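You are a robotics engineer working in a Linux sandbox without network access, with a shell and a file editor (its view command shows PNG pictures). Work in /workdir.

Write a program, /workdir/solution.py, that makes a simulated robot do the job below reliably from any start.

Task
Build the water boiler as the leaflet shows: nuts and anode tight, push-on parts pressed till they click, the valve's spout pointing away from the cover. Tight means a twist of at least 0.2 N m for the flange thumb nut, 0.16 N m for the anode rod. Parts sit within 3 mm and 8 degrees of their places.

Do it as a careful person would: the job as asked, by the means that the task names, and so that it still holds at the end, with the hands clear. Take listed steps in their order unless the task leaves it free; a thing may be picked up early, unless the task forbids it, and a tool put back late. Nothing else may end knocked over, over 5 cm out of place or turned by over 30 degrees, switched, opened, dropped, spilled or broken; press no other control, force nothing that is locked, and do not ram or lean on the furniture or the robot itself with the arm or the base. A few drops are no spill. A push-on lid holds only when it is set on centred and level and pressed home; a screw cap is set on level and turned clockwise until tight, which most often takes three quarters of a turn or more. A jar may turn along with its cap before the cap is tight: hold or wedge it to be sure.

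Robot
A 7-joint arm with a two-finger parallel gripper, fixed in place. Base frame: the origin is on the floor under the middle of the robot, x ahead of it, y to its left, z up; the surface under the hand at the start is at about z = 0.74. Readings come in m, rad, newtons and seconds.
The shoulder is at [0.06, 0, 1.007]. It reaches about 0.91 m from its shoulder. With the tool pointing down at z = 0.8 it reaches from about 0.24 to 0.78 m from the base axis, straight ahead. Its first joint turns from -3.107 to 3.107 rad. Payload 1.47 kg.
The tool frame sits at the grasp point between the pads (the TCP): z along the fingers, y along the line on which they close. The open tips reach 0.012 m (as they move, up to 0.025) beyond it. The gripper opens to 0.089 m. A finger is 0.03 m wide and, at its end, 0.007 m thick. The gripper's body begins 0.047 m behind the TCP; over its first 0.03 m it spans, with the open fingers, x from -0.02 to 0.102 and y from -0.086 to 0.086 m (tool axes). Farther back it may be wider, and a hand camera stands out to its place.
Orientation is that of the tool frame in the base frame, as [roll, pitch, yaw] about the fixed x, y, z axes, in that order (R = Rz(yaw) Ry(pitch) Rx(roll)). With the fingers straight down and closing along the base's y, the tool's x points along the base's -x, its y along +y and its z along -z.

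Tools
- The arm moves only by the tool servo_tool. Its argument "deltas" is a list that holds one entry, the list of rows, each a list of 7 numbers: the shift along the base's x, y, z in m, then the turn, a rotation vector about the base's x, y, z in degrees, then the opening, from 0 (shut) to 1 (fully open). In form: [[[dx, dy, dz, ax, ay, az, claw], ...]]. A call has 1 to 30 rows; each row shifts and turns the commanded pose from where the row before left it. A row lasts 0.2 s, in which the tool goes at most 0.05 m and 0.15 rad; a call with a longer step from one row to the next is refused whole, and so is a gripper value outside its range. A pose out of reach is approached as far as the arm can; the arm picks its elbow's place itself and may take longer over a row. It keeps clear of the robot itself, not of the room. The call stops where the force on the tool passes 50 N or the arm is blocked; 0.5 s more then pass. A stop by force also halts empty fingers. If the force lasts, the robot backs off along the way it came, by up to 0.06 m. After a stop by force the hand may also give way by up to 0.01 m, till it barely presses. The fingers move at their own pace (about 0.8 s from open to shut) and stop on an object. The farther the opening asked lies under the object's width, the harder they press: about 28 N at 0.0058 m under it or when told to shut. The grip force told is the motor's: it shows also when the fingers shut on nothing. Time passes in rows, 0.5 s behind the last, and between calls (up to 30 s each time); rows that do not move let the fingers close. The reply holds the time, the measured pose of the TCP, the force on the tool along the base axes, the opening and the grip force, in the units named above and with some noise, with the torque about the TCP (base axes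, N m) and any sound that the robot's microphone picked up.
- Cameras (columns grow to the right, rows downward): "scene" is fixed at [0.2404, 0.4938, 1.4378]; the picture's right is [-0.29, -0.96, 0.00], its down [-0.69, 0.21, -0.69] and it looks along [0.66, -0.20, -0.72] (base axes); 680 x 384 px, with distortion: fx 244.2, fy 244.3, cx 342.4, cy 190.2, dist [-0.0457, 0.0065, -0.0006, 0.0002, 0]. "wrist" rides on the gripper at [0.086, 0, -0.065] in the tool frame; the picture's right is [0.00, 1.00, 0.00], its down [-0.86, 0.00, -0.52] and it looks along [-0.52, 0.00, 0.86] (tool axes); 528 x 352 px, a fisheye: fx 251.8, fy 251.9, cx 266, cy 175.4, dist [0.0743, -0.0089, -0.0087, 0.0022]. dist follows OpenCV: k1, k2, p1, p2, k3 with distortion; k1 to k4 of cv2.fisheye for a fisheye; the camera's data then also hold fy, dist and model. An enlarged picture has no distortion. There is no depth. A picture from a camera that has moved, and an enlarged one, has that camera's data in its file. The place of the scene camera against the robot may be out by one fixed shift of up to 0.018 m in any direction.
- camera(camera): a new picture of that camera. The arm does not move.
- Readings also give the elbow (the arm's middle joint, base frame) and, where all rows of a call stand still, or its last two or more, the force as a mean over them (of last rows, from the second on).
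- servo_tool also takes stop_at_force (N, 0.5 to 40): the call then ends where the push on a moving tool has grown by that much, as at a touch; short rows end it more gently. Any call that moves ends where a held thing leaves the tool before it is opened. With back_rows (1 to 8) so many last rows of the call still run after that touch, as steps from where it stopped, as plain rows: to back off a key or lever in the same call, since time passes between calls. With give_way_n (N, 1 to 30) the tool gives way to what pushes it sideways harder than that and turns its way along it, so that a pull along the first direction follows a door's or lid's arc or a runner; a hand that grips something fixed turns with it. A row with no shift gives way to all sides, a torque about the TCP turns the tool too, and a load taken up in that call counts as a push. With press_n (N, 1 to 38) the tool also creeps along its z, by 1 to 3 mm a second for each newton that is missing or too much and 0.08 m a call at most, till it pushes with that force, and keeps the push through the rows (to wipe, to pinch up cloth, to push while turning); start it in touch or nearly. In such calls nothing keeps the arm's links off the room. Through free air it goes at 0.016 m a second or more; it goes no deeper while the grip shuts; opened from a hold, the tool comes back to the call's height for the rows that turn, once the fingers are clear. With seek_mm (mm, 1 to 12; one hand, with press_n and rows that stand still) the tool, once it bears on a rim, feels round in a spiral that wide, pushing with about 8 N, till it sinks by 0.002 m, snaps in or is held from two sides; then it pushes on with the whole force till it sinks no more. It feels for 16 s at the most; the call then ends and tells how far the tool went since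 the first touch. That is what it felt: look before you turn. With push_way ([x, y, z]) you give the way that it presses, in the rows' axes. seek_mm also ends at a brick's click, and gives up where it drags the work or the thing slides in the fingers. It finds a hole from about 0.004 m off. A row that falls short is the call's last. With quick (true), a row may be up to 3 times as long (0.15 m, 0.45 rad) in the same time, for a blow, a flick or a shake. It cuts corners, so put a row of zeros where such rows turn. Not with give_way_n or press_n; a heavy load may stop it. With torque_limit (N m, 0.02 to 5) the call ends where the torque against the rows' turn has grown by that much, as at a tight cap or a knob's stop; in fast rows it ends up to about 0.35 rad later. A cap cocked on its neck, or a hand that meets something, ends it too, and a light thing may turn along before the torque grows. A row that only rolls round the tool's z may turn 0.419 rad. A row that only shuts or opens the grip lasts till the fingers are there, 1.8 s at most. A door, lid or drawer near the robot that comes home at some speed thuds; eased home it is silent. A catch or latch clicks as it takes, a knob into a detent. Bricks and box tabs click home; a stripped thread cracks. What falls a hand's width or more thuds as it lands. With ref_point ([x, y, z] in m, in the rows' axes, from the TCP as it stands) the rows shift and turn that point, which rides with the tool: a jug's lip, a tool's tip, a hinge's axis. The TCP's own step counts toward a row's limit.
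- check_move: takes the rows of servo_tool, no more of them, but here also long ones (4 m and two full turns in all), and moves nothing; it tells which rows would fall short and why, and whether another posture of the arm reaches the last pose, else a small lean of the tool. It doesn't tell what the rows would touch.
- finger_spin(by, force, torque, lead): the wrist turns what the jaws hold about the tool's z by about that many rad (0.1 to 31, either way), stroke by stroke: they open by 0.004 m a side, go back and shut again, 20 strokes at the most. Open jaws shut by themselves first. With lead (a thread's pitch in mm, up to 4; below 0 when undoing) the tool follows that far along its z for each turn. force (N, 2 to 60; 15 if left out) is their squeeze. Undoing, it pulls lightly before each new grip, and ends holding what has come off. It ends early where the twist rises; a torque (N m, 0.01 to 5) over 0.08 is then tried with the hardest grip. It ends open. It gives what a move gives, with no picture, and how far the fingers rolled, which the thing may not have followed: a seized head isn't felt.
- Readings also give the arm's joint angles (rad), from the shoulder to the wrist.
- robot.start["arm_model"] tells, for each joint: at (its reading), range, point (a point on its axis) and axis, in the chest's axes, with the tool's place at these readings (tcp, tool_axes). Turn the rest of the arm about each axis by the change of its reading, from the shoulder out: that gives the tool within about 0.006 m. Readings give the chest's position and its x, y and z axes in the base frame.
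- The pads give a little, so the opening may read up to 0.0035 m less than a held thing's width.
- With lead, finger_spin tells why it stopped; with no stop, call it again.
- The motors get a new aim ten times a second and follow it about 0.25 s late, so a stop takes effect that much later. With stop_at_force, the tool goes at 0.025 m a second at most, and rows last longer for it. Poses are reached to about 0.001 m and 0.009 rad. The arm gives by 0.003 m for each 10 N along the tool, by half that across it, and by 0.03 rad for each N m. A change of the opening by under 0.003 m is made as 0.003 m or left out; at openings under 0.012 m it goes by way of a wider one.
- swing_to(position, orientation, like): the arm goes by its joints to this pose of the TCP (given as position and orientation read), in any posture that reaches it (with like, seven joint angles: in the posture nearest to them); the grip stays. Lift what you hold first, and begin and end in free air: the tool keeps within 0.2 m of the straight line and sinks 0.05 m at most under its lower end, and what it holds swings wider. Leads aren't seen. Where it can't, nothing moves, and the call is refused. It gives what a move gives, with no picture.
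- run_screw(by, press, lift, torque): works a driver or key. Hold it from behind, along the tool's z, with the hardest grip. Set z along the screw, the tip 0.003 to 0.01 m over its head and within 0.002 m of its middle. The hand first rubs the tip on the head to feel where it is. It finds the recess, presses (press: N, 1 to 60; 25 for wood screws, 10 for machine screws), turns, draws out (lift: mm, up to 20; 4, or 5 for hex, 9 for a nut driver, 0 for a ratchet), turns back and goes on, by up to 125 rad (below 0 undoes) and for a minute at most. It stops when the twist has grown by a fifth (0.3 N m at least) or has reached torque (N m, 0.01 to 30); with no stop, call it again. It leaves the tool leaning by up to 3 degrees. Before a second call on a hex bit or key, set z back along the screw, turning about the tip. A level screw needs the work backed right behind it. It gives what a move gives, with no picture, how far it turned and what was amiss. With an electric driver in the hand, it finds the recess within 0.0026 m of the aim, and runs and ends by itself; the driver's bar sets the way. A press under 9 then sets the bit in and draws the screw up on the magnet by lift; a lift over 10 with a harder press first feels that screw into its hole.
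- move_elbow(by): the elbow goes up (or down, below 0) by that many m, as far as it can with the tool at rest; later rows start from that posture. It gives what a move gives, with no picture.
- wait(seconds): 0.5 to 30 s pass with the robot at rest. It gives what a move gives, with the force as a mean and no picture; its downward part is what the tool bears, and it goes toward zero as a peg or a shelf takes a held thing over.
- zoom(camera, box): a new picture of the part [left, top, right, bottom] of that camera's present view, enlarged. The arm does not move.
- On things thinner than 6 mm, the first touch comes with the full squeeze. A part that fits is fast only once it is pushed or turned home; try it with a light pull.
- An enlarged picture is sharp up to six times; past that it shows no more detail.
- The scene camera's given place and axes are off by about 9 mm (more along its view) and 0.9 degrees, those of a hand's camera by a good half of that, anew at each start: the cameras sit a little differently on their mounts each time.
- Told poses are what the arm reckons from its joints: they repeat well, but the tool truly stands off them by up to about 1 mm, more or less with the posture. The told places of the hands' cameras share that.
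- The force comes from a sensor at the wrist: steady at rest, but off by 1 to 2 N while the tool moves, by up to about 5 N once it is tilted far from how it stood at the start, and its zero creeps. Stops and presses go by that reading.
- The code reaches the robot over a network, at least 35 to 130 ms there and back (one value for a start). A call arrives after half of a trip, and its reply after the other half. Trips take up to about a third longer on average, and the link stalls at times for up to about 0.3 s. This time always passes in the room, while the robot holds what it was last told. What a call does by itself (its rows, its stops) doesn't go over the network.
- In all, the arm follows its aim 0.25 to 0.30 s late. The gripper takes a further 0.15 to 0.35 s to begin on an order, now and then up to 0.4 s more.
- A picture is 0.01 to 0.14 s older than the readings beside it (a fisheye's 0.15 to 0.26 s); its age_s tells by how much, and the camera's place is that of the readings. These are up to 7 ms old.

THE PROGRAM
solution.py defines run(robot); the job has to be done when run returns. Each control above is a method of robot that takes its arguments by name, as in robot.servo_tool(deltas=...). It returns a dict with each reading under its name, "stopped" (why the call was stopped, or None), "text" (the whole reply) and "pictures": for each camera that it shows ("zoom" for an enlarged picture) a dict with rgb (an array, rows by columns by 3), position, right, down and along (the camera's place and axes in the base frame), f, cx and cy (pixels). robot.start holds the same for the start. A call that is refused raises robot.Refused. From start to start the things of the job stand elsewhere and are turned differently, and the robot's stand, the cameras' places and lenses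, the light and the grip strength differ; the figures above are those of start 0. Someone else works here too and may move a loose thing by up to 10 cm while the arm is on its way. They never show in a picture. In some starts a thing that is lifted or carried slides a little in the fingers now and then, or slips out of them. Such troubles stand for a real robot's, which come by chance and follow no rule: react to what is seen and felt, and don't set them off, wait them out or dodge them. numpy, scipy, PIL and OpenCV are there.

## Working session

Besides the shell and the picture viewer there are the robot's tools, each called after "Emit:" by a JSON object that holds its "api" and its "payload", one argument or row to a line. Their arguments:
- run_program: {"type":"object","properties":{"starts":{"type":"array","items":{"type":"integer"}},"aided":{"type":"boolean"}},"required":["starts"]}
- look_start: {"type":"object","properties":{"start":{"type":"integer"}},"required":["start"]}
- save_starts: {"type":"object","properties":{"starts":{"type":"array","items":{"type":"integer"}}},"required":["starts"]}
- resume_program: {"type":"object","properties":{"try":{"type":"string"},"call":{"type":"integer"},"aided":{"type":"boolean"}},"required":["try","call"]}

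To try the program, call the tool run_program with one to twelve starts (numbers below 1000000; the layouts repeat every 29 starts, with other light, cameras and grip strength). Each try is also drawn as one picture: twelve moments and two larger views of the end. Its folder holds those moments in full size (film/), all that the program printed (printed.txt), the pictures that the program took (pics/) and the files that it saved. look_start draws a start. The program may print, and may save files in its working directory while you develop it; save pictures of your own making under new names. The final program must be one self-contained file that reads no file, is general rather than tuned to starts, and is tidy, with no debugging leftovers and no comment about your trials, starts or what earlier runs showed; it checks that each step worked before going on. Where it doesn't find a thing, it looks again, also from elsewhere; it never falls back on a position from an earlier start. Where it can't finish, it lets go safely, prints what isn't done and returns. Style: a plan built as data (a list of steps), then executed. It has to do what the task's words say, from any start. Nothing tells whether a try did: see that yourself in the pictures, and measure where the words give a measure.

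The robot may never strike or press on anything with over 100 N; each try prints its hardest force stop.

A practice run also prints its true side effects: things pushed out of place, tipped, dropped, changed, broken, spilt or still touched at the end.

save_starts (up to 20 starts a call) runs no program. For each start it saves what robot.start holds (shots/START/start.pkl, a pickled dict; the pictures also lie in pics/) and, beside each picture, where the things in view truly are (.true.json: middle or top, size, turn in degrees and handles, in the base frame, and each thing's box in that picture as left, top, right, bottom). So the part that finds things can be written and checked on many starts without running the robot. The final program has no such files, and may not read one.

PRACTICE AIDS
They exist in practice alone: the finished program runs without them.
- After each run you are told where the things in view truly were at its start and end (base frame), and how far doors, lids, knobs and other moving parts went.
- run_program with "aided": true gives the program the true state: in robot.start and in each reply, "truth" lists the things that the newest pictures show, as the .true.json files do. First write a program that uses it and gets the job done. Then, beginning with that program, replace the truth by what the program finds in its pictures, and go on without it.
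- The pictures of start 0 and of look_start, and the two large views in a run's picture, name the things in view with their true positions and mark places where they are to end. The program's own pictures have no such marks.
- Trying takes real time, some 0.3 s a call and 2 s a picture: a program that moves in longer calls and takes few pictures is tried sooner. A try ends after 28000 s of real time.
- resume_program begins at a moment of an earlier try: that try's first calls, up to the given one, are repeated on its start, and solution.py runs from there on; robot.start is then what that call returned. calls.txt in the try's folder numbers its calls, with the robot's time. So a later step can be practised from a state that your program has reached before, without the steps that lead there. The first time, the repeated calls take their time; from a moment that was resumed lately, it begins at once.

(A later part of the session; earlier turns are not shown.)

```bash
cd /workdir && python3 - <<'E'
exec(open('dev.py').read())
D=studies('035',210); r,sc,th,P=state(D,184,'study'); print(r['pose'][:3,2])
T={n:p for n,t,p,q,f,w,ff in D['trace']}; rel=sc.relief(th)
for a in range(0,360,30): print(a,[rel.crowding(shift(*d*level(a*DEG))@T[193],.058) for d in(0,.02,.04,.06)],end='; ')
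w=unit(r['pose'][:3,2]*[1,1,0])*.03
open('ex/x6.py','w').write(f'''
def run(robot):
    def rows(r,op,**k):
        a=robot.servo_tool(deltas=[[[*x,0,0,0,op/.0887] for x in r]],**k); _print(a['position'],a['gripper_width'],a['finger_force'],(a['stopped'] or '')[:45]); return a
    a=rows([[0,0,0]],.0428); a=rows([[0,0,0]],.0428)
    rows([[0,0,.005]]*2,.0428,stop_at_force=10)
    rows([[{w[0]},{w[1]},0.002]]*2,.0428); rows([[0,0,.02]]*3,.0428)
''')
E
./mk.sh ex/x6.py
```

```text
[-0.257  -0.316   0.9133]
0 [2.8, 0.0, 0.0, 0.0]; 30 [2.8, inf, 0.3, 0.0]; 60 [2.8, inf, inf, inf]; 90 [2.8, inf, inf, inf]; 120 [2.8, inf, inf, inf]; 150 [2.8, inf, inf, inf]; 180 [2.8, inf, inf, inf]; 210 [2.8, inf, inf, inf]; 240 [2.8, inf, inf, inf]; 270 [2.8, 0.8, 0.8, 0.3]; 300 [2.8, 0.0, 0.0, 0.0]; 330 [2.8, 0.0, 0.0, 0.0]; 
```

```bash
cd /workdir && ls && wc -l src/*.py
```

```text
__pycache__
_all.py
data
dev.py
dl.sh
ed.py
ex
keep
lg.sh
m.sh
mk.sh
mkres.py
mont.py
mount0.pkl
ov.py
pics
runs
shots
solution.py
src
src_019
src_023
src_027
src_028
src_032
src_035
st.py
start0
stats.py
tr.sh
trc.py
v
   107 src/00_head.py
   205 src/10_solids.py
    98 src/20_parts.py
    23 src/25_colours.py
   230 src/30_fit.py
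   218 src/40_arm.py
   178 src/60_find.py
   163 src/62_study.py
   188 src/65_scene.py
   197 src/70_plan.py
   216 src/75_pilot.py
   496 src/80_build.py
  2319 total
```

```bash
cd /workdir && cat src/75_pilot.py
```

```text
# ---------------------------------------------------------------- moving about and looking

TILE_BOX, TILE_LEAN = [146, 0, 386, 240], 18.5 * DEG
SURVEY = [(0.38, (-50, -14, 22, 58, 94)), (0.6, (100, 75, 50, 25, 0, -25, -50)), (0.76, (-40, -14, 12, 38, 64, 90))]
CALIBRATION_VIEWS = [(-140, 0, 0.24), (-50, 0, 0.22), (0, 25, 0.27), (50, 0, 0.22), (140, 0, 0.24)]
STUDY_VIEWS = [(-135, 42), (-45, 42), (0, 0), (45, 42), (135, 42)]


class Pilot:
    """Takes the hand and what it holds from place to place, clear of the scene, and looks round."""

    def __init__(self, robot):
        self.arm = Arm(robot)
        self.scene = Scene(self.arm.kinematics.shoulder)
        self.held = self.grip = self.span = None   # the part in the fingers, its pose in the tool frame, its width

    def on_table(self, radius, angle):
        return np.r_[self.scene.shoulder[:2], TABLE_Z] + radius * level(angle)

    def polar(self, point):
        way = point[:2] - self.scene.shoulder[:2]
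        return norm(way), heading(way)

    def route(self, goal, joints, bulge, relief):
        """Poses on the way to the goal and their cost. A held part is kept low, and well over the table."""
        arm, hand = self.arm, hand_at(max(self.arm.width, self.arm.opening))
        cargo = apply(self.grip, self.held.shape.skin) if self.held else hand.tips
        body, stride = np.vstack([hand.fingers[::5], hand.rest, cargo]), 0.02 if self.held else 0.035
        # a part that is stood up on the way may sag in the fingers
        clearance = 0.014 + 0.4 * self.held.shape.reach * is_toppled(self.held.kind, self.held.pose) if self.held else 0.025
        rough = np.array([apply(arm.kinematics.forward(q)[0], body[::40]) for q in np.linspace(arm.joints, joints, 9)])
        shares = np.linspace(0, 1, 2 + int(norm(np.diff(rough, axis=0)).sum(0).max() / stride))
        poses = np.array([arm.aim] + [arm.kinematics.forward(arm.joints + share * (joints - arm.joints))[0] for share in shares[1:]])
        postures = itertools.accumulate(poses[1:], arm.kinematics.follow, initial=arm.joints)
        clouds = [np.vstack([apply(pose, body), arm.kinematics.forearm(q)]) - pose[:3, 3] for pose, q in zip(poses, postures)]
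        asides = [bulge * np.sin(np.pi * share) * level(self.polar(pose[:3, 3])[1]) for pose, share in zip(poses, shares)]
        lowest = np.where(bool(self.held) & (shares % 1 > 0), 0, poses[:, 2, 3])
        slopes = np.maximum(np.abs(np.subtract.outer(*[np.arange(len(shares))] * 2)) - 1, 0) * 1.2 * stride
        for _ in range(3):
            poses[:, :3, 3] += asides
            heights = [max(pose[2, 3] + clearance - relief.room(cloud + pose[:3, 3], 20).min(),
                           TABLE_Z + 0.045 - cloud[:, 2].min()) for pose, cloud in zip(poses, clouds)]
            poses[:, 2, 3] = (np.maximum(heights, lowest) - slopes).max(1)
            asides = np.array([arm.kinematics.overreach(pose) for pose in poses])
            if norm(asides).max() < 0.008:
                break
        else:
            return poses, np.inf
        poses[:, :3, 3] += asides
        places = poses[:, :2, 3]
        risk = (np.maximum(0.15 - self.scene.inland[tuple(cell_of(places).T)], 0)
                + np.maximum(norm(places - self.scene.shoulder[:2]) - 0.6, 0)).mean() if self.held else 0
        return poses, poses[:, 2, 3].mean() + 0.4 * abs(bulge) + risk

    def travel(self, goal):
        """Goes straight up as far as needed, over what is in the way, and straight down to the goal."""
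        arm, joints, relief = self.arm, self.arm.kinematics.solve(goal, 0), self.scene.relief(self.held)
        if joints is None:
            raise Trouble("a pose is out of reach")
        poses, cost = min((self.route(goal, joints, bulge, relief) for bulge in (0, -0.1, 0.1, -0.2)), key=lambda route: route[1])
        if cost > 1.45:
            raise Trouble("no free way was found")
        for leg in ([poses[0]], poses[1:], [goal]):
            if len(leg) > 1 or norm(leg[0] - arm.aim).max() > MM:
                self.glide(*leg, step=0.03 if self.held else 0.045, rest=0)
            if len(leg) > 1:
                room = relief.room(arm.kinematics.forearm(arm.joints), 20).min(initial=1)
                arm.raise_elbow(room < arm.pose[2, 3] - goal[2, 3] + APPROACH + 0.03)

    def glide(self, *poses, **options):
        """A move through free air, which has to end at its goal with the held part still there."""
        arm = self.arm
        for _ in range(4):
            done = arm.move(*poses, **options)
            self.check_hold()
            if done:
                return
            if arm.stopped and "left the tool" not in arm.stopped:
                break
            arm.raise_elbow()
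            poses = poses[np.argmin([norm(pose - arm.pose).sum() for pose in poses]):]
        raise Trouble(f"the arm did not get where it was going ({arm.stopped})")

    def rise(self, height):
        self.glide(shift(z=height) @ self.arm.aim, step=0.015)

    def check_hold(self):
        arm, thing = self.arm, self.held
        if thing and arm.reply["finger_force"] < (0.8 if thing.kind == "gasket" else 6):
            thing.pose = standing_at(*apply(arm.pose @ self.grip, thing.shape.middle)[:2]) @ resting(thing.shape, RESTS[thing.kind][0])
            thing.trust, self.held = 0.0, None
            raise Trouble(f"the {thing.kind} is not in the fingers")

    def view_from_above(self, point, height=0.36, farthest=0.76, aside=(0, 0, 0)):
        """A picture of the table round a point, or None if the camera cannot get there."""
        arm, relief, (radius, angle) = self.arm, self.scene.relief(), self.polar(point)
        arm.opening = FULL_OPENING
        for outward, yaw in itertools.product((0, 0.07, -0.07, -0.15), (0, 60, -60, 120, -120)):
            eye = self.on_table(np.clip(radius, 0.3, farthest) + outward, angle) + height * UP + aside
            attitude = turn(*swing_onto(-UP, self.on_table(radius, angle) - eye)) @ hand_down(angle + yaw * DEG, TILE_LEAN)
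            tool = shift(*eye) @ attitude @ shift(*-arm.mount[:3, 3])
            joints = arm.kinematics.solve(tool)
            if joints is not None and joints[1] > -0.8 and relief.room(apply(tool, hand_at(FULL_OPENING).rest), 20).min() > 0.02:
                self.travel(tool)
                if np.abs(joints - arm.joints).max() > 0.2:
                    arm.swing(tool, joints)
                arm.rows([STILL])
                return arm.enlarge(TILE_BOX)
        return None

    def sweep(self, turned=0.0, **options):
        """Pictures of all of the table that is in reach."""
        points = [self.on_table(radius, angle * DEG + turned) for radius, angles in SURVEY for angle in angles]
        points = [p for p in points if self.scene.area[tuple(cell_of(ball(p, 0.1)).T)].any()]
        return [picture for picture in (self.view_from_above(p, 0.42, **options) for p in points) if picture]

    def calibrate(self, pictures):
        """Finds the tank roughly, looks at it from all sides and learns from that where the camera sits."""
        arm, scene, view = self.arm, self.scene, TopView(pictures)
        scene.set_table(table_outline(view))
        for thing in (scene.tank, *scene.of_kind("leaflet")):
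            guesses = view.guesses(thing, UPRIGHT, scene.area, 3)
            fits = [fit_shape([max(pictures, key=lambda p: p.sees(apply(pose, thing.shape.skin[::9])).sum())],
                              thing.shape, pose, (14, 14, 8, 0, 0, 4)) + (score,) for score, pose in guesses]
            if fits:
                thing.pose = max(fits, key=lambda fit: fit[1] * fit[2])[0]
                thing.pose[2, 3] = TABLE_Z
                view.explain(thing.shape, thing.pose)
        if scene.tank.pose is None:
            raise Trouble("the tank was not seen")
        centre, relief, views = apply(scene.tank.pose, 0.11 * UP), scene.relief(), []
        for yaw, lean, far in CALIBRATION_VIEWS:
            tool = shift(*centre) @ hand_down(self.polar(centre)[1] + yaw * DEG, lean * DEG) @ shift(*-apply(arm.mount, [0, -0.2 * far, far]))
            if arm.kinematics.solve(tool) is not None and relief.room(apply(tool, hand_at(FULL_OPENING).rest), 30).min() > 0.02:
                self.travel(tool)
                arm.rows([STILL])
                views.append(arm.enlarge([116, 0, 416, 300]))
        mount, pose, trust = fit_mount(views, scene.tank.shape, scene.tank.pose, arm.told_mount) if len(views) > 2 else (None, None, 0)
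        if trust < 0.55:
            raise Trouble("the tank could not be measured")
        arm.mount, scene.tank.pose, scene.tank.trust = mount, pose, trust

    def survey(self, turned=0.0):
        """Finds the table and all that stands on it."""
        pictures = self.sweep(turned, farthest=0.6)
        self.arm.tint = self.arm.tint + table_tint(pictures)
        for picture in pictures:
            picture.tint = np.float32(self.arm.tint)
        self.calibrate(pictures)
        for picture in pictures:
            picture.remount(self.arm.mount)
        self.scene.set_table(table_outline(TopView(pictures)))
        self.scene.search(pictures)
        self.scene.search(pictures, {"rack"}, FAINT)
        (element,), (stand,) = self.scene.of_kind("element"), self.scene.of_kind("stand")
        if element.trust and not stand.trust:
            stand.pose, stand.trust = standing_at(*element.pose[:2, 3], yaw=heading(element.pose[:3, 0])), FAIR

    def view_closely(self, thing, yaw, slope):
        """A picture of a thing from about this side and this far from straight above (both in degrees), or None."""
        arm, relief, sights = self.arm, self.scene.relief(), self.scene.relief(thing)
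        arm.opening = FULL_OPENING
        for share, turned, far in itertools.product((1, 0.55), (0, 25, -25) if slope else (0, 60, -60, 120, -120), (1, 1.3, 1.7)):
            side = self.polar(thing.middle)[1] + (yaw + turned) * DEG
            eye = thing.middle + far * (0.15 + 2 * thing.shape.reach) * unit(UP + np.tan(share * slope * DEG) * level(side))
            tool = shift(*eye) @ hand_down(side, 0 if slope else TILE_LEAN) @ shift(*-arm.mount[:3, 3])
            joints, hand = arm.kinematics.solve(tool), hand_at(FULL_OPENING)
            if (joints is not None and relief.room(apply(tool, np.vstack([hand.tips, hand.rest])), 20).min() > 0.025
                    and not sights.hides(thing.middle + 0.5 * thing.shape.reach * UP, eye)):
                self.travel(tool)
                arm.rows([STILL])
                return arm.look(ball(thing.middle, thing.shape.reach + 0.05))
        return None

    def study(self, thing, *seeds):
        """Looks from all sides at where a thing seems to be and works out how it lies; returns whether it is there."""
        scene = self.scene
        pictures = [picture for picture in (self.view_closely(thing, *view) for view in STUDY_VIEWS) if picture]
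        thing.trust = 0.0
        if pictures:
            others, relief = scene.solids(thing), Relief(scene.ground, scene.solids(thing))
            pose, trust = find_pose(scene.surprises(pictures, thing), thing.shape, [thing.pose, *seeds], others, relief)
            if thing.kind in RINGS and pose[:3, 2] @ (UP - level(self.polar(thing.middle)[1]) / 2) < 0:
                pose = end_over_end(thing.shape, pose)
            if trust > FAIR:
                thing.pose, thing.trust, thing.disturbed = pose, trust, False
        return thing.trust > 0

    def glimpses(self, thing):
        """Lists of pictures that may show a thing: of where it was last seen, of round about, and of all the table."""
        if thing.pose is not None:
            last = thing.middle
            ways = [level(self.polar(last)[1] + angle * DEG) for angle in (45, 135, 225, 315)]
            views = [(last, 0)] + [(last + 0.06 * way, 0.08 * way) for way in ways] + [(last + 0.22 * way, 0) for way in ways]
            yield from ([picture] for picture in (self.view_from_above(point, aside=aside) for point, aside in views) if picture)
        yield self.sweep(12 * DEG)

    def locate(self, thing, patience=None):
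        """Finds out, in so many glimpses at most, where a thing is now and how it lies; returns whether it was found."""
        scene, last = self.scene, thing.pose
        scene.mirages = []
        for pictures in itertools.islice(self.glimpses(thing), patience):
            scene.refresh(pictures)
            for _ in range(2 + len(pictures) // 4):
                if not thing.trust and thing.kind in PARTS:
                    scene.suspect(pictures, thing)
                if not thing.trust:
                    break
                if not thing.is_doubtful or self.study(thing):
                    return True
                scene.mirages.append(thing.middle)
                scene.search(pictures)
        thing.pose, thing.trust = last, 0.0
        return False
```

```bash
cd /workdir && cat src/80_build.py
```

```text
# ---------------------------------------------------------------- taking and setting down

SQUEEZE, GASKET_SQUEEZE = 0.008, 0.015
SQUEEZED_GASKET = Shape(tube("black", 21.65, 28.9, 0, 12, np.diag([1, 0.775, 1, 1]), (0.6, 1.9)))
EASY = 7   # the cost above which a part is rather moved first than taken as it lies
DROPS = (0, 0.004, 0.008, 0.012, 0.018)   # a small part that is turned over has to be let go above the table


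def lying_poses(thing):
    """The ways to lay a thing on its side that are nearest to how it lies now."""
    slopes = [slope for slope, _ in RESTS[thing.kind] if 45 < slope < 100]
    slope, roll = min(slopes, key=lambda s: abs(s * DEG - tilt(thing.pose))), heading(thing.pose[2, :2] * [-1, 1]) / DEG
    rolls = (roll, 90 * round(roll / 90)) if abs(thing.pose[2, 2]) < 0.95 else (90, -90, 180, 0)
    poses = [resting(thing.shape, (slope, roll)) for roll in rolls]
    return [pose for pose in poses if pose[2, 3] < min(p[2, 3] for p in poses) + 3 * MM]


class Handler(Pilot):
    """Takes things, watches how they sit in the fingers, and moves them about on the table."""

    def take(self, thing, grasp):
        arm, scene = self.arm, self.scene
        thing.misses.append(thing.pose @ inverse(grasp.grip))
        thing.disturbed, arm.opening = True, grasp.opening
        self.travel(shift(z=APPROACH) @ thing.pose @ inverse(grasp.grip))
        arm.weigh()
        picture = arm.look(ball(thing.middle, 1.1 * thing.shape.reach + 0.008))
        if picture.sees(thing.skin[::7], scene.solids(thing)).mean() > 0.4:
            seen, trust = measure([picture], thing, thing.pose, scene.solids(thing), 4)
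            if trust < 0.35:
                thing.trust = 0.0
                raise Trouble(f"the {thing.kind} is no longer where it was")
            pads = apply(inverse(grasp.grip), 0.018 * UP)
            slide = (apply(seen, pads) - apply(thing.pose, pads)) * [1, 1, 0]
            thing.pose = shift(*slide) @ turn_about(apply(thing.pose, pads), turn_between(thing.pose, seen) * UP) @ thing.pose
        tool = thing.pose @ inverse(grasp.grip)
        self.glide(shift(z=0.045) @ tool, rest=0)
        if not arm.move(tool, step=0.005, stop_at_force=7) and arm.pose[2, 3] - tool[2, 3] > 2 * MM:
            raise Trouble(f"the fingers met something on the way to the {thing.kind}")
        arm.fingers(grasp.width - (GASKET_SQUEEZE if thing.kind == "gasket" else SQUEEZE))
        arm.rows([STILL])
        if arm.reply["finger_force"] < 0.8 or (thing.kind != "gasket" and abs(arm.width + MM - grasp.width) > 3.5 * MM):
            arm.fingers(max(grasp.opening, arm.width + RELEASE_GAP))
            raise Trouble(f"the fingers did not close on the {thing.kind} as they should")
        self.held, self.grip, self.span = thing, inverse(arm.pose) @ thing.pose, grasp.width
        self.grip[1, 3] = grasp.grip[1, 3]
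        if not arm.move(shift(z=0.01) @ arm.aim, step=0.005, rest=0, stop_at_force=10):
            self.check_hold()
            if "force" in (arm.stopped or ""):
                self.release()
                raise Trouble(f"the {thing.kind} is stuck")
        thing.misses.pop()

    def held_solid(self):
        """The held part's shape and its pose in the tool frame."""
        if self.held.kind == "gasket" and self.span > 0.03:
            return SQUEEZED_GASKET, self.grip @ turn(z=heading(self.grip[1, :3]) - np.pi / 2)
        return self.held.shape, self.grip

    def look_at_held(self, *also):
        """Sees how the part sits in the fingers, as it may have slid or swung; the picture holds other points too."""
        arm, (shape, grip) = self.arm, self.held_solid()
        arm.weigh()
        self.check_hold()
        picture = arm.look(np.vstack([apply(arm.pose @ grip, ball(shape.middle, shape.reach + 0.008)), *also]))
        seen = fit_held(picture, shape, picture.tool @ grip, self.scene.solids(self.held), self.scene.inland > 0)
        self.grip = inverse(picture.tool) @ seen @ inverse(grip) @ self.grip
        return picture

    def release(self):
        arm, thing = self.arm, self.held
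        arm.relax()
        thing.pose, self.held = arm.pose @ self.grip, None
        arm.fingers(self.span + RELEASE_GAP)

    def leave(self, thing):
        """Rises till the fingers are clear of a thing."""
        tips = apply(self.arm.pose, hand_at(self.arm.opening).tips)
        self.rise(max(0.04, thing.skin[:, 2].max() + 0.012 - tips[:, 2].min()))

    def lower(self, depth, force=5):
        """Goes down by up to depth, till something is touched."""
        self.arm.move(shift(z=-depth) @ self.arm.aim, step=0.005, rest=0, free=False, stop_at_force=force)
        self.check_hold()

    def set_down(self, target):
        thing = self.held
        self.travel(shift(z=0.025) @ target @ inverse(self.grip))
        self.look_at_held()
        tool = shift(z=0.01) @ target @ inverse(self.grip)
        if np.isfinite(self.scene.relief(thing).crowding(tool, self.span + RELEASE_GAP)) and self.arm.kinematics.solve(tool) is not None:
            self.glide(tool, rest=0)
        self.lower(min(0.04, apply(self.arm.pose, hand_at(self.span).tips)[:, 2].min() - TABLE_Z - MM), 4)
        self.release()
        thing.pose = shift(z=TABLE_Z - apply(target, thing.shape.skin)[:, 2].min()) @ target
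        self.leave(thing)

    def resting_places(self, thing):
        """Lists of poses on the table to which a thing might be moved, the most useful first."""
        spots, spins = self.scene.free_spots(thing), np.arange(0, 360, 30) * DEG
        if thing.kind not in PEGS and tilt(thing.pose) < 125 * DEG:
            for drop, spot in itertools.product(DROPS, spots[:4]):
                yield [standing_at(*spot, TABLE_Z + drop, yaw) for yaw in spins]
            if tilt(thing.pose) < 20 * DEG:
                return
        judge = GraspPlanner(self.arm, self.scene.relief(thing), thing, [])
        for drop, lying in itertools.product(DROPS, lying_poses(thing)):
            from_head = inverse(shift(*apply(lying, head_of(thing.kind).high * UP) + 0.03 * UP) @ hand_down(np.pi, 50 * DEG)) @ lying
            poses = [[standing_at(*spot, TABLE_Z + drop, yaw) @ lying for yaw in spins] for spot in spots]
            costs = np.array([[judge.cost_at(pose, from_head, 0.05) + 0.1 * k for pose in row] for k, row in enumerate(poses)])
            for row in sorted(range(len(spots)), key=lambda row: costs[row].min()):
                yield [poses[row][k] for k in np.argsort(costs[row]) if costs[row, k] <= costs[row].min() + 0.7]
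        as_it_lies = shift(*-thing.middle[:2], -thing.skin[:, 2].min()) @ thing.pose
        for drop, spot in itertools.product(DROPS, spots[:4]):
            yield [standing_at(*spot, TABLE_Z + drop, yaw) @ as_it_lies for yaw in spins]

    def restage(self, thing):
        """Moves a thing to a free spot where it is easier to take; returns False if it cannot be taken."""
        relief = self.scene.relief(thing)
        if GraspPlanner(self.arm, relief, thing, [thing.pose], (-60, 60)).best():
            for targets in self.resting_places(thing):
                grasp = GraspPlanner(self.arm, relief, thing, targets).best()
                if grasp:
                    self.take(thing, grasp)
                    self.set_down(grasp.target)
                    return True
        return False

    def draw_out(self, thing):
        """Slides a thing that cannot be gripped into the open, under the shut fingers; returns whether there is a way."""
        arm, relief, tips = self.arm, self.scene.relief(thing), hand_at(0).tips
        judge, skin = GraspPlanner(arm, relief, thing, []), thing.skin
        top, goal = summit(skin), np.r_[self.scene.free_spots(thing)[0], TABLE_Z]
        ways = sorted((0.05 * level(angle * DEG) for angle in range(0, 360, 20)), key=lambda way: 5 * norm(top + way - goal) + sum(
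            (relief.room(skin + share * way, margin) < -3 * MM).mean() * weight for share in (0.3, 1) for margin, weight in ((2, 9), (20, 1))))
        leans = [0 * UP] + [lean * DEG * level(angle * DEG) for lean in (15, 30, 45) for angle in range(0, 360, 45)]
        tools = [shift(*top) @ turn(*lean) @ hand_down(yaw * DEG) for lean in leans for yaw in range(0, 360, 20)]
        tools = [shift(*top + summit(-apply(tool, tips))) @ tool for tool in tools]
        for way, tool in itertools.product(ways[:4], tools):
            if all(np.isfinite(judge.cost_at(shift(*share * way) @ tool, np.eye(4), 0)) for share in (0, 0.5, 1)):
                thing.disturbed, arm.opening = True, 0.0
                self.travel(shift(z=0.02) @ tool)
                arm.weigh()
                self.lower(0.026, 2)
                arm.relax()
                arm.rows([np.r_[way / 12, 0, 0, 0]] * 12, press_n=3, push_way=[0, 0, -1], stop_at_force=10)
                arm.lose_aim()
                self.rise(0.04)
                return True
        return False

    def put_aside(self):
        """Sets the held part down on the table in any way that its grip allows."""
        thing, relief = self.held, self.scene.relief(self.held)
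        for targets in [*self.resting_places(thing), [thing.pose]]:
            raised = [shift(z=0.003) @ target for target in targets]
            cost, target = GraspPlanner(self.arm, relief, thing, raised).best_target(self.grip, self.span)
            if np.isfinite(cost):
                return self.set_down(shift(z=-0.003) @ target)
        raise Trouble(f"no place was found for the {thing.kind}")

    def back_off(self):
        """Rises a little; at a slant if the arm stands so near the robot's body that it cannot go straight up."""
        arm, sideways = self.arm, turn_about(self.scene.shoulder, -3 * DEG * UP)
        outward = shift(*0.02 * level(self.polar(arm.pose[:3, 3])[1]))
        for aside in (np.eye(4), sideways, outward, inverse(sideways)):
            arm.move(aside @ shift(z=0.04) @ arm.aim, step=0.01, stop_at_force=15)
            if "robot's body" not in arm.reply["text"]:
                return

    def recover(self):
        """Gets the hand clear and empty after a trouble."""
        for _ in range(3):
            try:
                self.back_off()
                self.check_hold()
                return self.held and self.put_aside()
            except Trouble as trouble:
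                print(f"While getting clear: {trouble}.")
        if self.held:
            self.arm.move(shift(z=-0.3) @ self.arm.aim, step=0.01, free=False, stop_at_force=5)
            self.release()
            self.arm.move(shift(z=0.06) @ self.arm.aim)


# ---------------------------------------------------------------- building

ATTEMPTS, SAME_TROUBLES = 10, 5
HARDEST_PRESS = 45


class Builder(Handler):
    """Carries out the steps of the plan."""

    def __init__(self, robot):
        super().__init__(robot)
        self.pushed_on = []      # the steps that have ended with a click
        self.loose = 0           # how many of their parts have popped out and could not be pressed in again
        self.clicks_before = 0

    def planner(self, step, thing):
        targets = [self.scene.tank.pose @ step.pose(step.loose, 2 * np.pi * k / step.turns) for k in range(step.turns)]
        slant = (-50 if step.part in PEGS else -20, 20)
        return GraspPlanner(self.arm, self.scene.relief(thing), thing, targets, slant, (step.entry + HOVER - step.loose) * MM)

    def fetch(self, step, thing):
        """Takes the part in a way that it can be put in its place; returns its pose there."""
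        scene, moved_away, restaged = self.scene, [thing], 0
        while True:
            self.secure()
            if not self.locate(thing):
                self.uncover(thing)
            grasp = self.planner(step, thing).best()
            if (grasp.cost > EASY and not restaged if grasp else restaged < 4) and self.restage(thing):
                restaged += 1
            elif grasp:
                self.take(thing, grasp)
                return grasp.target
            else:
                gaps = {t: t.shape.distance(t.pose, thing.skin).min() - (t.skin[:, 2].max() - TABLE_Z) / 2
                        for t in scene.things if t.trust and t.kind in PARTS and t not in moved_away}
                in_the_way = (t for t in sorted(gaps, key=gaps.get) if gaps[t] < 0.035)
                moved_away.append(next((t for t in in_the_way if self.locate(t) and self.restage(t)), None))
                if not moved_away[-1] and (moved_away.count(None) > 2 or not self.locate(thing) or not self.draw_out(thing)):
                    raise Trouble(f"no way was found to take the {step.part}")

    def uncover(self, thing):
        """Looks for a missing part under the larger ones, beginning with those that seem to lie oddly."""
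        larger = [t for t in self.scene.things if t.trust and t.kind in PARTS and t.shape.reach > thing.shape.reach]
        for other in sorted(larger, key=lambda t: t.trust + t.disturbed)[:3]:
            last, spot = thing.pose, other.middle
            if self.locate(other) and self.restage(other):
                thing.pose, thing.trust = standing_at(*spot[:2]), 0.0
                if self.locate(thing, 1):
                    return
                thing.pose = last
        raise Trouble(f"the {thing.kind} was not found")

    def clear_round_tank(self, step):
        """Moves the parts that the hand could no longer get at once this step is done."""
        scene, tank = self.scene, self.scene.tank
        coming = SHAPES[step.part], tank.pose @ step.pose(step.home)
        for thing in scene.things:
            if thing.trust and thing.kind in PARTS - {step.part} and norm(thing.middle[:2] - coming[1][:2, 3]) < 0.2:
                relief = Relief(scene.ground, [coming, *scene.solids(thing, lost=True)])
                if not GraspPlanner(self.arm, relief, thing, [thing.pose], (-30, 30)).best() and self.locate(thing):
                    self.restage(thing)

    def look_at_tank(self, step, others):
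        """The tank's pose as seen from where the hand is; the scene follows if it has been pushed a little."""
        tank, mouth = self.scene.tank, step.pose(step.entry)[:3, 3]
        picture = self.arm.look(ball(apply(tank.pose, mouth * [1, 1, 0] + 0.11 * UP), 0.11))
        fits = [fit_shape([picture], tank.shape, tank.pose, play, None, others, mouth)
                for play in ((2, 2, 1, 0.1, 0.1, 0.3), (9, 9, 1, 0.1, 0.1, 3))]
        pose, share = fits[fits[1][1] > fits[0][1] + 0.05]
        if share < 0.4:
            tank.trust = 0.0
            raise Trouble("the tank is no longer where it was")
        if norm(apply(pose, tank.shape.skin) - tank.skin).max() > 3.5 * MM:
            tank.pose = standing_at(*pose[:2, 3], tank.pose[2, 3], heading(pose[:3, 0]))
        return pose

    def sight(self, step):
        """Measures the held part and what takes it in one picture; returns the tank's pose to go by."""
        tank = self.scene.tank
        picture = self.look_at_held(ball((tank.pose @ step.pose(step.entry - 10))[:3, 3], 0.04))
        shape, grip = self.held_solid()
        others = [(shape, picture.tool @ grip)]
        pose = self.look_at_tank(step, others)
        socket = [s for s in tank.shape.solids if norm(s.place[:2, 3] / MM - step.place) < 1]
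        others.append((Shape(*[s for s in tank.shape.solids if s not in socket]), pose))
        return fit_shape([picture], Shape(*socket), pose, (0.8, 0.8, 0, 0, 0, 0), picture.camera, others)[0]

    def insert(self, step, target):
        """Lowers the held part into its place, feeling for the way where it catches; returns whether it is all in.

        A ring that catches once it is captive is not pushed on, as that would cock it; let go, it slides down.
        """
        arm, tank = self.arm, self.scene.tank.pose

        def tool(height):
            return tank @ step.pose(height, yaw) @ inverse(self.grip)

        def foot():
            return (inverse(tank) @ arm.pose @ self.grip)[2, 3] / MM

        yaw = self.turn_on_tank(step, target)
        for _ in range(4):
            self.travel(tool(step.entry + HOVER))
            grip, tank = self.grip, self.sight(step)
            if norm(turn_between(grip, self.grip)) > 7 * DEG:
                cost, target = self.planner(step, self.held).best_target(self.grip, self.span)
                if not np.isfinite(cost):
                    raise Trouble(f"the {step.part} has swung in the fingers")
                yaw = self.turn_on_tank(step, target)
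                continue
            self.glide(tool(step.entry + 12), tool(step.entry + 4), step=0.01)
            seeks = 0
            while seeks < 3:
                before = foot()
                self.lower((before - step.home + 4) * MM)
                if step.has_entered(foot()) or foot() < step.captive and (step.part in RINGS or foot() > before - 1.5):
                    return step.has_entered(foot())
                if foot() > before - 1.5:
                    arm.rows([STILL] * 10, press_n=8, seek_mm=3, push_way=[0, 0, -1])
                    self.check_hold()
                    seeks += 1 if foot() < before - 2 else 2
                arm.relax()
            self.rise((step.entry + HOVER - foot()) * MM)
        raise Trouble(f"the {step.part} did not go into its place")

    def turn_on_tank(self, step, pose):
        """The allowed turn of a part about its axis that is nearest to its pose."""
        pitch = 2 * np.pi / step.turns
        return pitch * round(heading((inverse(self.scene.tank.pose) @ pose)[:3, 0]) / pitch)

    def has_clicked(self):
        return self.arm.clicks > self.clicks_before

    def press(self):
        """Presses straight down, harder and harder, till the part clicks or slides in the fingers."""
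        arm, start, aside = self.arm, self.arm.pose[2, 3], np.zeros(2)
        for _ in range(20):
            if self.has_clicked() or arm.push[2] > HARDEST_PRESS or start - arm.pose[2, 3] > (4 if self.held else 12) * MM:
                break
            yielding = (arm.push * GIVE)[:2]
            arm.nudge(np.r_[yielding, -np.clip((HARDEST_PRESS - arm.push[2]) / 5, 1.3, 2.5) * MM])
            aside = np.zeros(2) if arm.stopped else aside + yielding
        arm.nudge(np.r_[-aside, max(arm.push[2], 0) * GIVE[2]])
        arm.relax()

    def come_over(self, thing, height, opening):
        """Brings the tool over a part in its place; returns its pose with the tips that high over the part's foot."""
        arm, relief = self.arm, self.scene.relief(thing)
        tips, outward = apply(thing.pose, height * UP), self.polar(thing.middle)[1]
        tools = [shift(*tips) @ hand_down(outward + yaw * DEG) @ shift(z=-tip_depth(opening)) for yaw in range(-150, 151, 15)]
        tools.sort(key=lambda tool: min(relief.crowding(tool, opening), 9) + 0.3 * norm(turn_between(arm.pose, tool)))
        tool = next((tool for tool in tools if arm.kinematics.solve(shift(z=0.04) @ tool) is not None), None)
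        if tool is None:
            raise Trouble(f"the {thing.kind} is out of reach")
        arm.fingers(opening)
        self.travel(shift(z=0.04) @ tool)
        arm.weigh()
        return tool

    def looks_home(self, step, thing):
        """Looks from where the hand is whether a part sits as it should in the end."""
        tank, home = self.scene.tank, step.pose(step.home, self.turn_on_tank(step, thing.pose))
        self.arm.fingers(max(self.arm.opening, 0.05))
        seat = self.look_at_tank(step, [(thing.shape, thing.pose)])
        picture, others = self.arm.look(ball(thing.middle, thing.shape.reach + 0.025)), [(tank.shape, seat)]
        thing.pose, axes = seat @ home, turn(z=heading(thing.middle - picture.eye))
        pose, share = fit_shape([picture], thing.shape, thing.pose, (0.02, 1, 5, 2, 2, 4), axes, others)
        trust = trust_from(share, colour_match([picture], thing.shape, pose, others))
        return trust > 0.3 and abs(pose[2, 3] - thing.pose[2, 3]) < 3 * MM and tilt(pose) < 6 * DEG

    def height_on_place(self, step, thing):
        """Studies a part that was last seen near its place; returns how high it sits there, or infinity if it does not."""
        tank = self.scene.tank

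        def foot():
            return (inverse(tank.pose) @ thing.pose)[:3, 3] / MM

        if thing.pose is None or norm(foot()[:2] - step.place) > 20:
            return np.inf
        yaw = self.turn_on_tank(step, thing.pose)
        thing.pose, *seeds = (tank.pose @ step.pose(height, yaw) for height in (step.captive, step.entry, step.loose, step.home))
        is_on = self.study(thing, *seeds) and norm(foot()[:2] - step.place) < 6 and tilt(thing.pose) < 8 * DEG
        return foot()[2] if is_on else np.inf

    def spout_error(self, step, thing):
        """Looks from above by how much the valve on its pipe is turned from where it should point."""
        picture = self.view_closely(thing, 0, 0)
        if not picture:
            raise Trouble("the valve cannot be seen from above")
        pose = self.look_at_tank(step, [(thing.shape, thing.pose)]) @ step.pose(step.loose)
        pose = fit_shape([picture], Shape(*thing.shape.solids[:2]), pose, (1, 1, 3, 0, 0, 0))[0]
        error = spout_turn(picture, pose)
        thing.pose = pose @ turn(z=error)
        return error

    def align(self, step, thing):
        """Turns the valve by its cap till the spout points away from the cover."""
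        arm, cap = self.arm, head_of(thing.kind)
        for _ in range(3):
            error = self.spout_error(step, thing)
            if abs(error) < 2.5 * DEG:
                return
            arm.move(self.come_over(thing, cap.high - 0.01, 2 * cap.radius + 0.012), step=0.005, stop_at_force=7)
            arm.fingers(2 * cap.radius - SQUEEZE)
            arm.move(arm.aim @ turn(z=error), free=False, torque_limit=0.3)
            arm.fingers(2 * cap.radius + RELEASE_GAP)
            self.leave(thing)

    def screw(self, step, thing):
        """Tightens in half turns about the middle of the wrist's range; near its ends the elbow is forced aside."""
        arm, head = self.arm, head_of(thing.kind)
        opening = 2 * head.radius + 0.012
        arm.move(self.come_over(thing, head.high - 0.009, opening), step=0.005, stop_at_force=7)
        for _ in range(round(2 * (step.loose - step.home) / step.pitch) + 10):
            arm.rows([np.r_[0, 0, 0, 0, 0, (arm.joints[6] / DEG + 90) / 12]] * 12)
            arm.call("finger_spin", by=3.1, lead=step.pitch, torque=step.torque)
            is_off, is_tight = arm.width < 2 * head.radius - 3 * MM, "rose to the torque" in (arm.stopped or "")
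            arm.lose_aim()
            arm.fingers(opening)
            if is_off:
                raise Trouble(f"the {step.part} is not on its thread")
            if is_tight:
                return
        raise Trouble(f"the {step.part} did not get tight")

    def press_home(self, thing):
        """Presses on a part in its place with the finger tips; returns whether it clicked."""
        height, opening = PRESS_SPOTS.get(thing.kind, (2 * thing.shape.middle[2], 0.0))
        if thing.kind == "cover" and not self.scene.of_kind("knob"):
            height, opening = BESIDE_KNOB
        self.come_over(thing, height + 3 * MM, opening)
        self.lower(0.053)
        self.press()
        self.leave(thing)
        return self.has_clicked()

    def secure(self):
        """Presses the push-on parts once more, the newest first, for as long as one is heard to be loose."""
        arm, tank = self.arm, self.scene.tank
        for step in reversed(self.pushed_on):
            if arm.clicks < len(self.pushed_on) - self.loose:
                self.clicks_before = arm.clicks
                self.press_home(Thing(step.part, SHAPES[step.part], tank.pose @ step.pose(step.home)))
        self.loose = max(len(self.pushed_on) - arm.clicks, 0)

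    def put_on(self, step, thing):
        """Takes a part to its place and lets it go there, pressing it home first where the grip is fit for that."""
        if step.part == "cover":
            self.clear_round_tank(step)
        target = self.fetch(step, thing)
        self.clicks_before = self.arm.clicks
        entered = self.insert(step, target)
        if entered and step.fastening == "click" and not step.has_spout and tilt(self.arm.pose) > 155 * DEG:
            self.press()
        self.release()
        self.leave(thing)
        if not entered and not step.has_entered(self.height_on_place(step, thing)):
            raise Trouble(f"the {step.part} is caught on its way")

    def attempt(self, step, thing, afresh):
        """One go at a step. A part that is on its place already is left there, unless it is to be put on afresh."""
        scene = self.scene
        if not scene.tank.trust and not self.locate(scene.tank):
            raise Trouble("the tank was not found")
        if not step.has_entered(self.height_on_place(step, thing)) or afresh:
            self.put_on(step, thing)
        if step.has_spout:
            self.align(step, thing)
        if step.fastening == "screw":
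            self.screw(step, thing)
            self.leave(thing)
        elif step.fastening == "click" and not self.has_clicked() and not self.press_home(thing):
            raise Trouble(f"the {step.part} did not click")
        if not self.looks_home(step, thing) and self.height_on_place(step, thing) > step.home + 3.5:
            self.clicks_before = self.arm.clicks
            raise Trouble(f"the {step.part} does not sit as it should")
        if step.has_spout and abs(self.spout_error(step, thing)) > 6 * DEG:
            raise Trouble("the spout does not point away from the cover")
        if step.fastening == "click":
            self.pushed_on.append(step)
        scene.things.remove(thing)
        scene.tank.shape = scene.tank.shape.joined(thing.shape, step.pose(step.home, self.turn_on_tank(step, thing.pose)))

    def persist(self, name, action):
        """Repeats an action till it goes through, or till the troubles get too many; returns whether it went through."""
        troubles = []
        while len(troubles) < ATTEMPTS and all(troubles.count(trouble) < SAME_TROUBLES for trouble in troubles):
            try:
                action(len(troubles))
                return True
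            except Exception as trouble:
                print(f"{name}: {trouble}.")
                troubles.append(str(trouble))
                self.recover()
        return False

    def build(self, step):
        thing = max(self.scene.of_kind(step.part), key=lambda t: t.trust)
        return self.persist(step.part, lambda count: self.attempt(step, thing, afresh=count % 3 == 2))


def run(robot):
    builder, steps = Builder(robot), list(PLAN)
    if builder.persist("survey", lambda count: builder.survey(count * 7 * DEG)):
        while steps and builder.build(steps[0]):
            print(f"The {steps.pop(0).part} is in place.")
    is_secure = builder.persist("last check", lambda count: builder.secure()) and not builder.loose
    builder.back_off()
    undone = [step.part for step in steps] + ["pressing in a part that has popped loose"] * (not is_secure)
    print("Not done: " + ", ".join(undone) if undone else "The boiler is built.")
```

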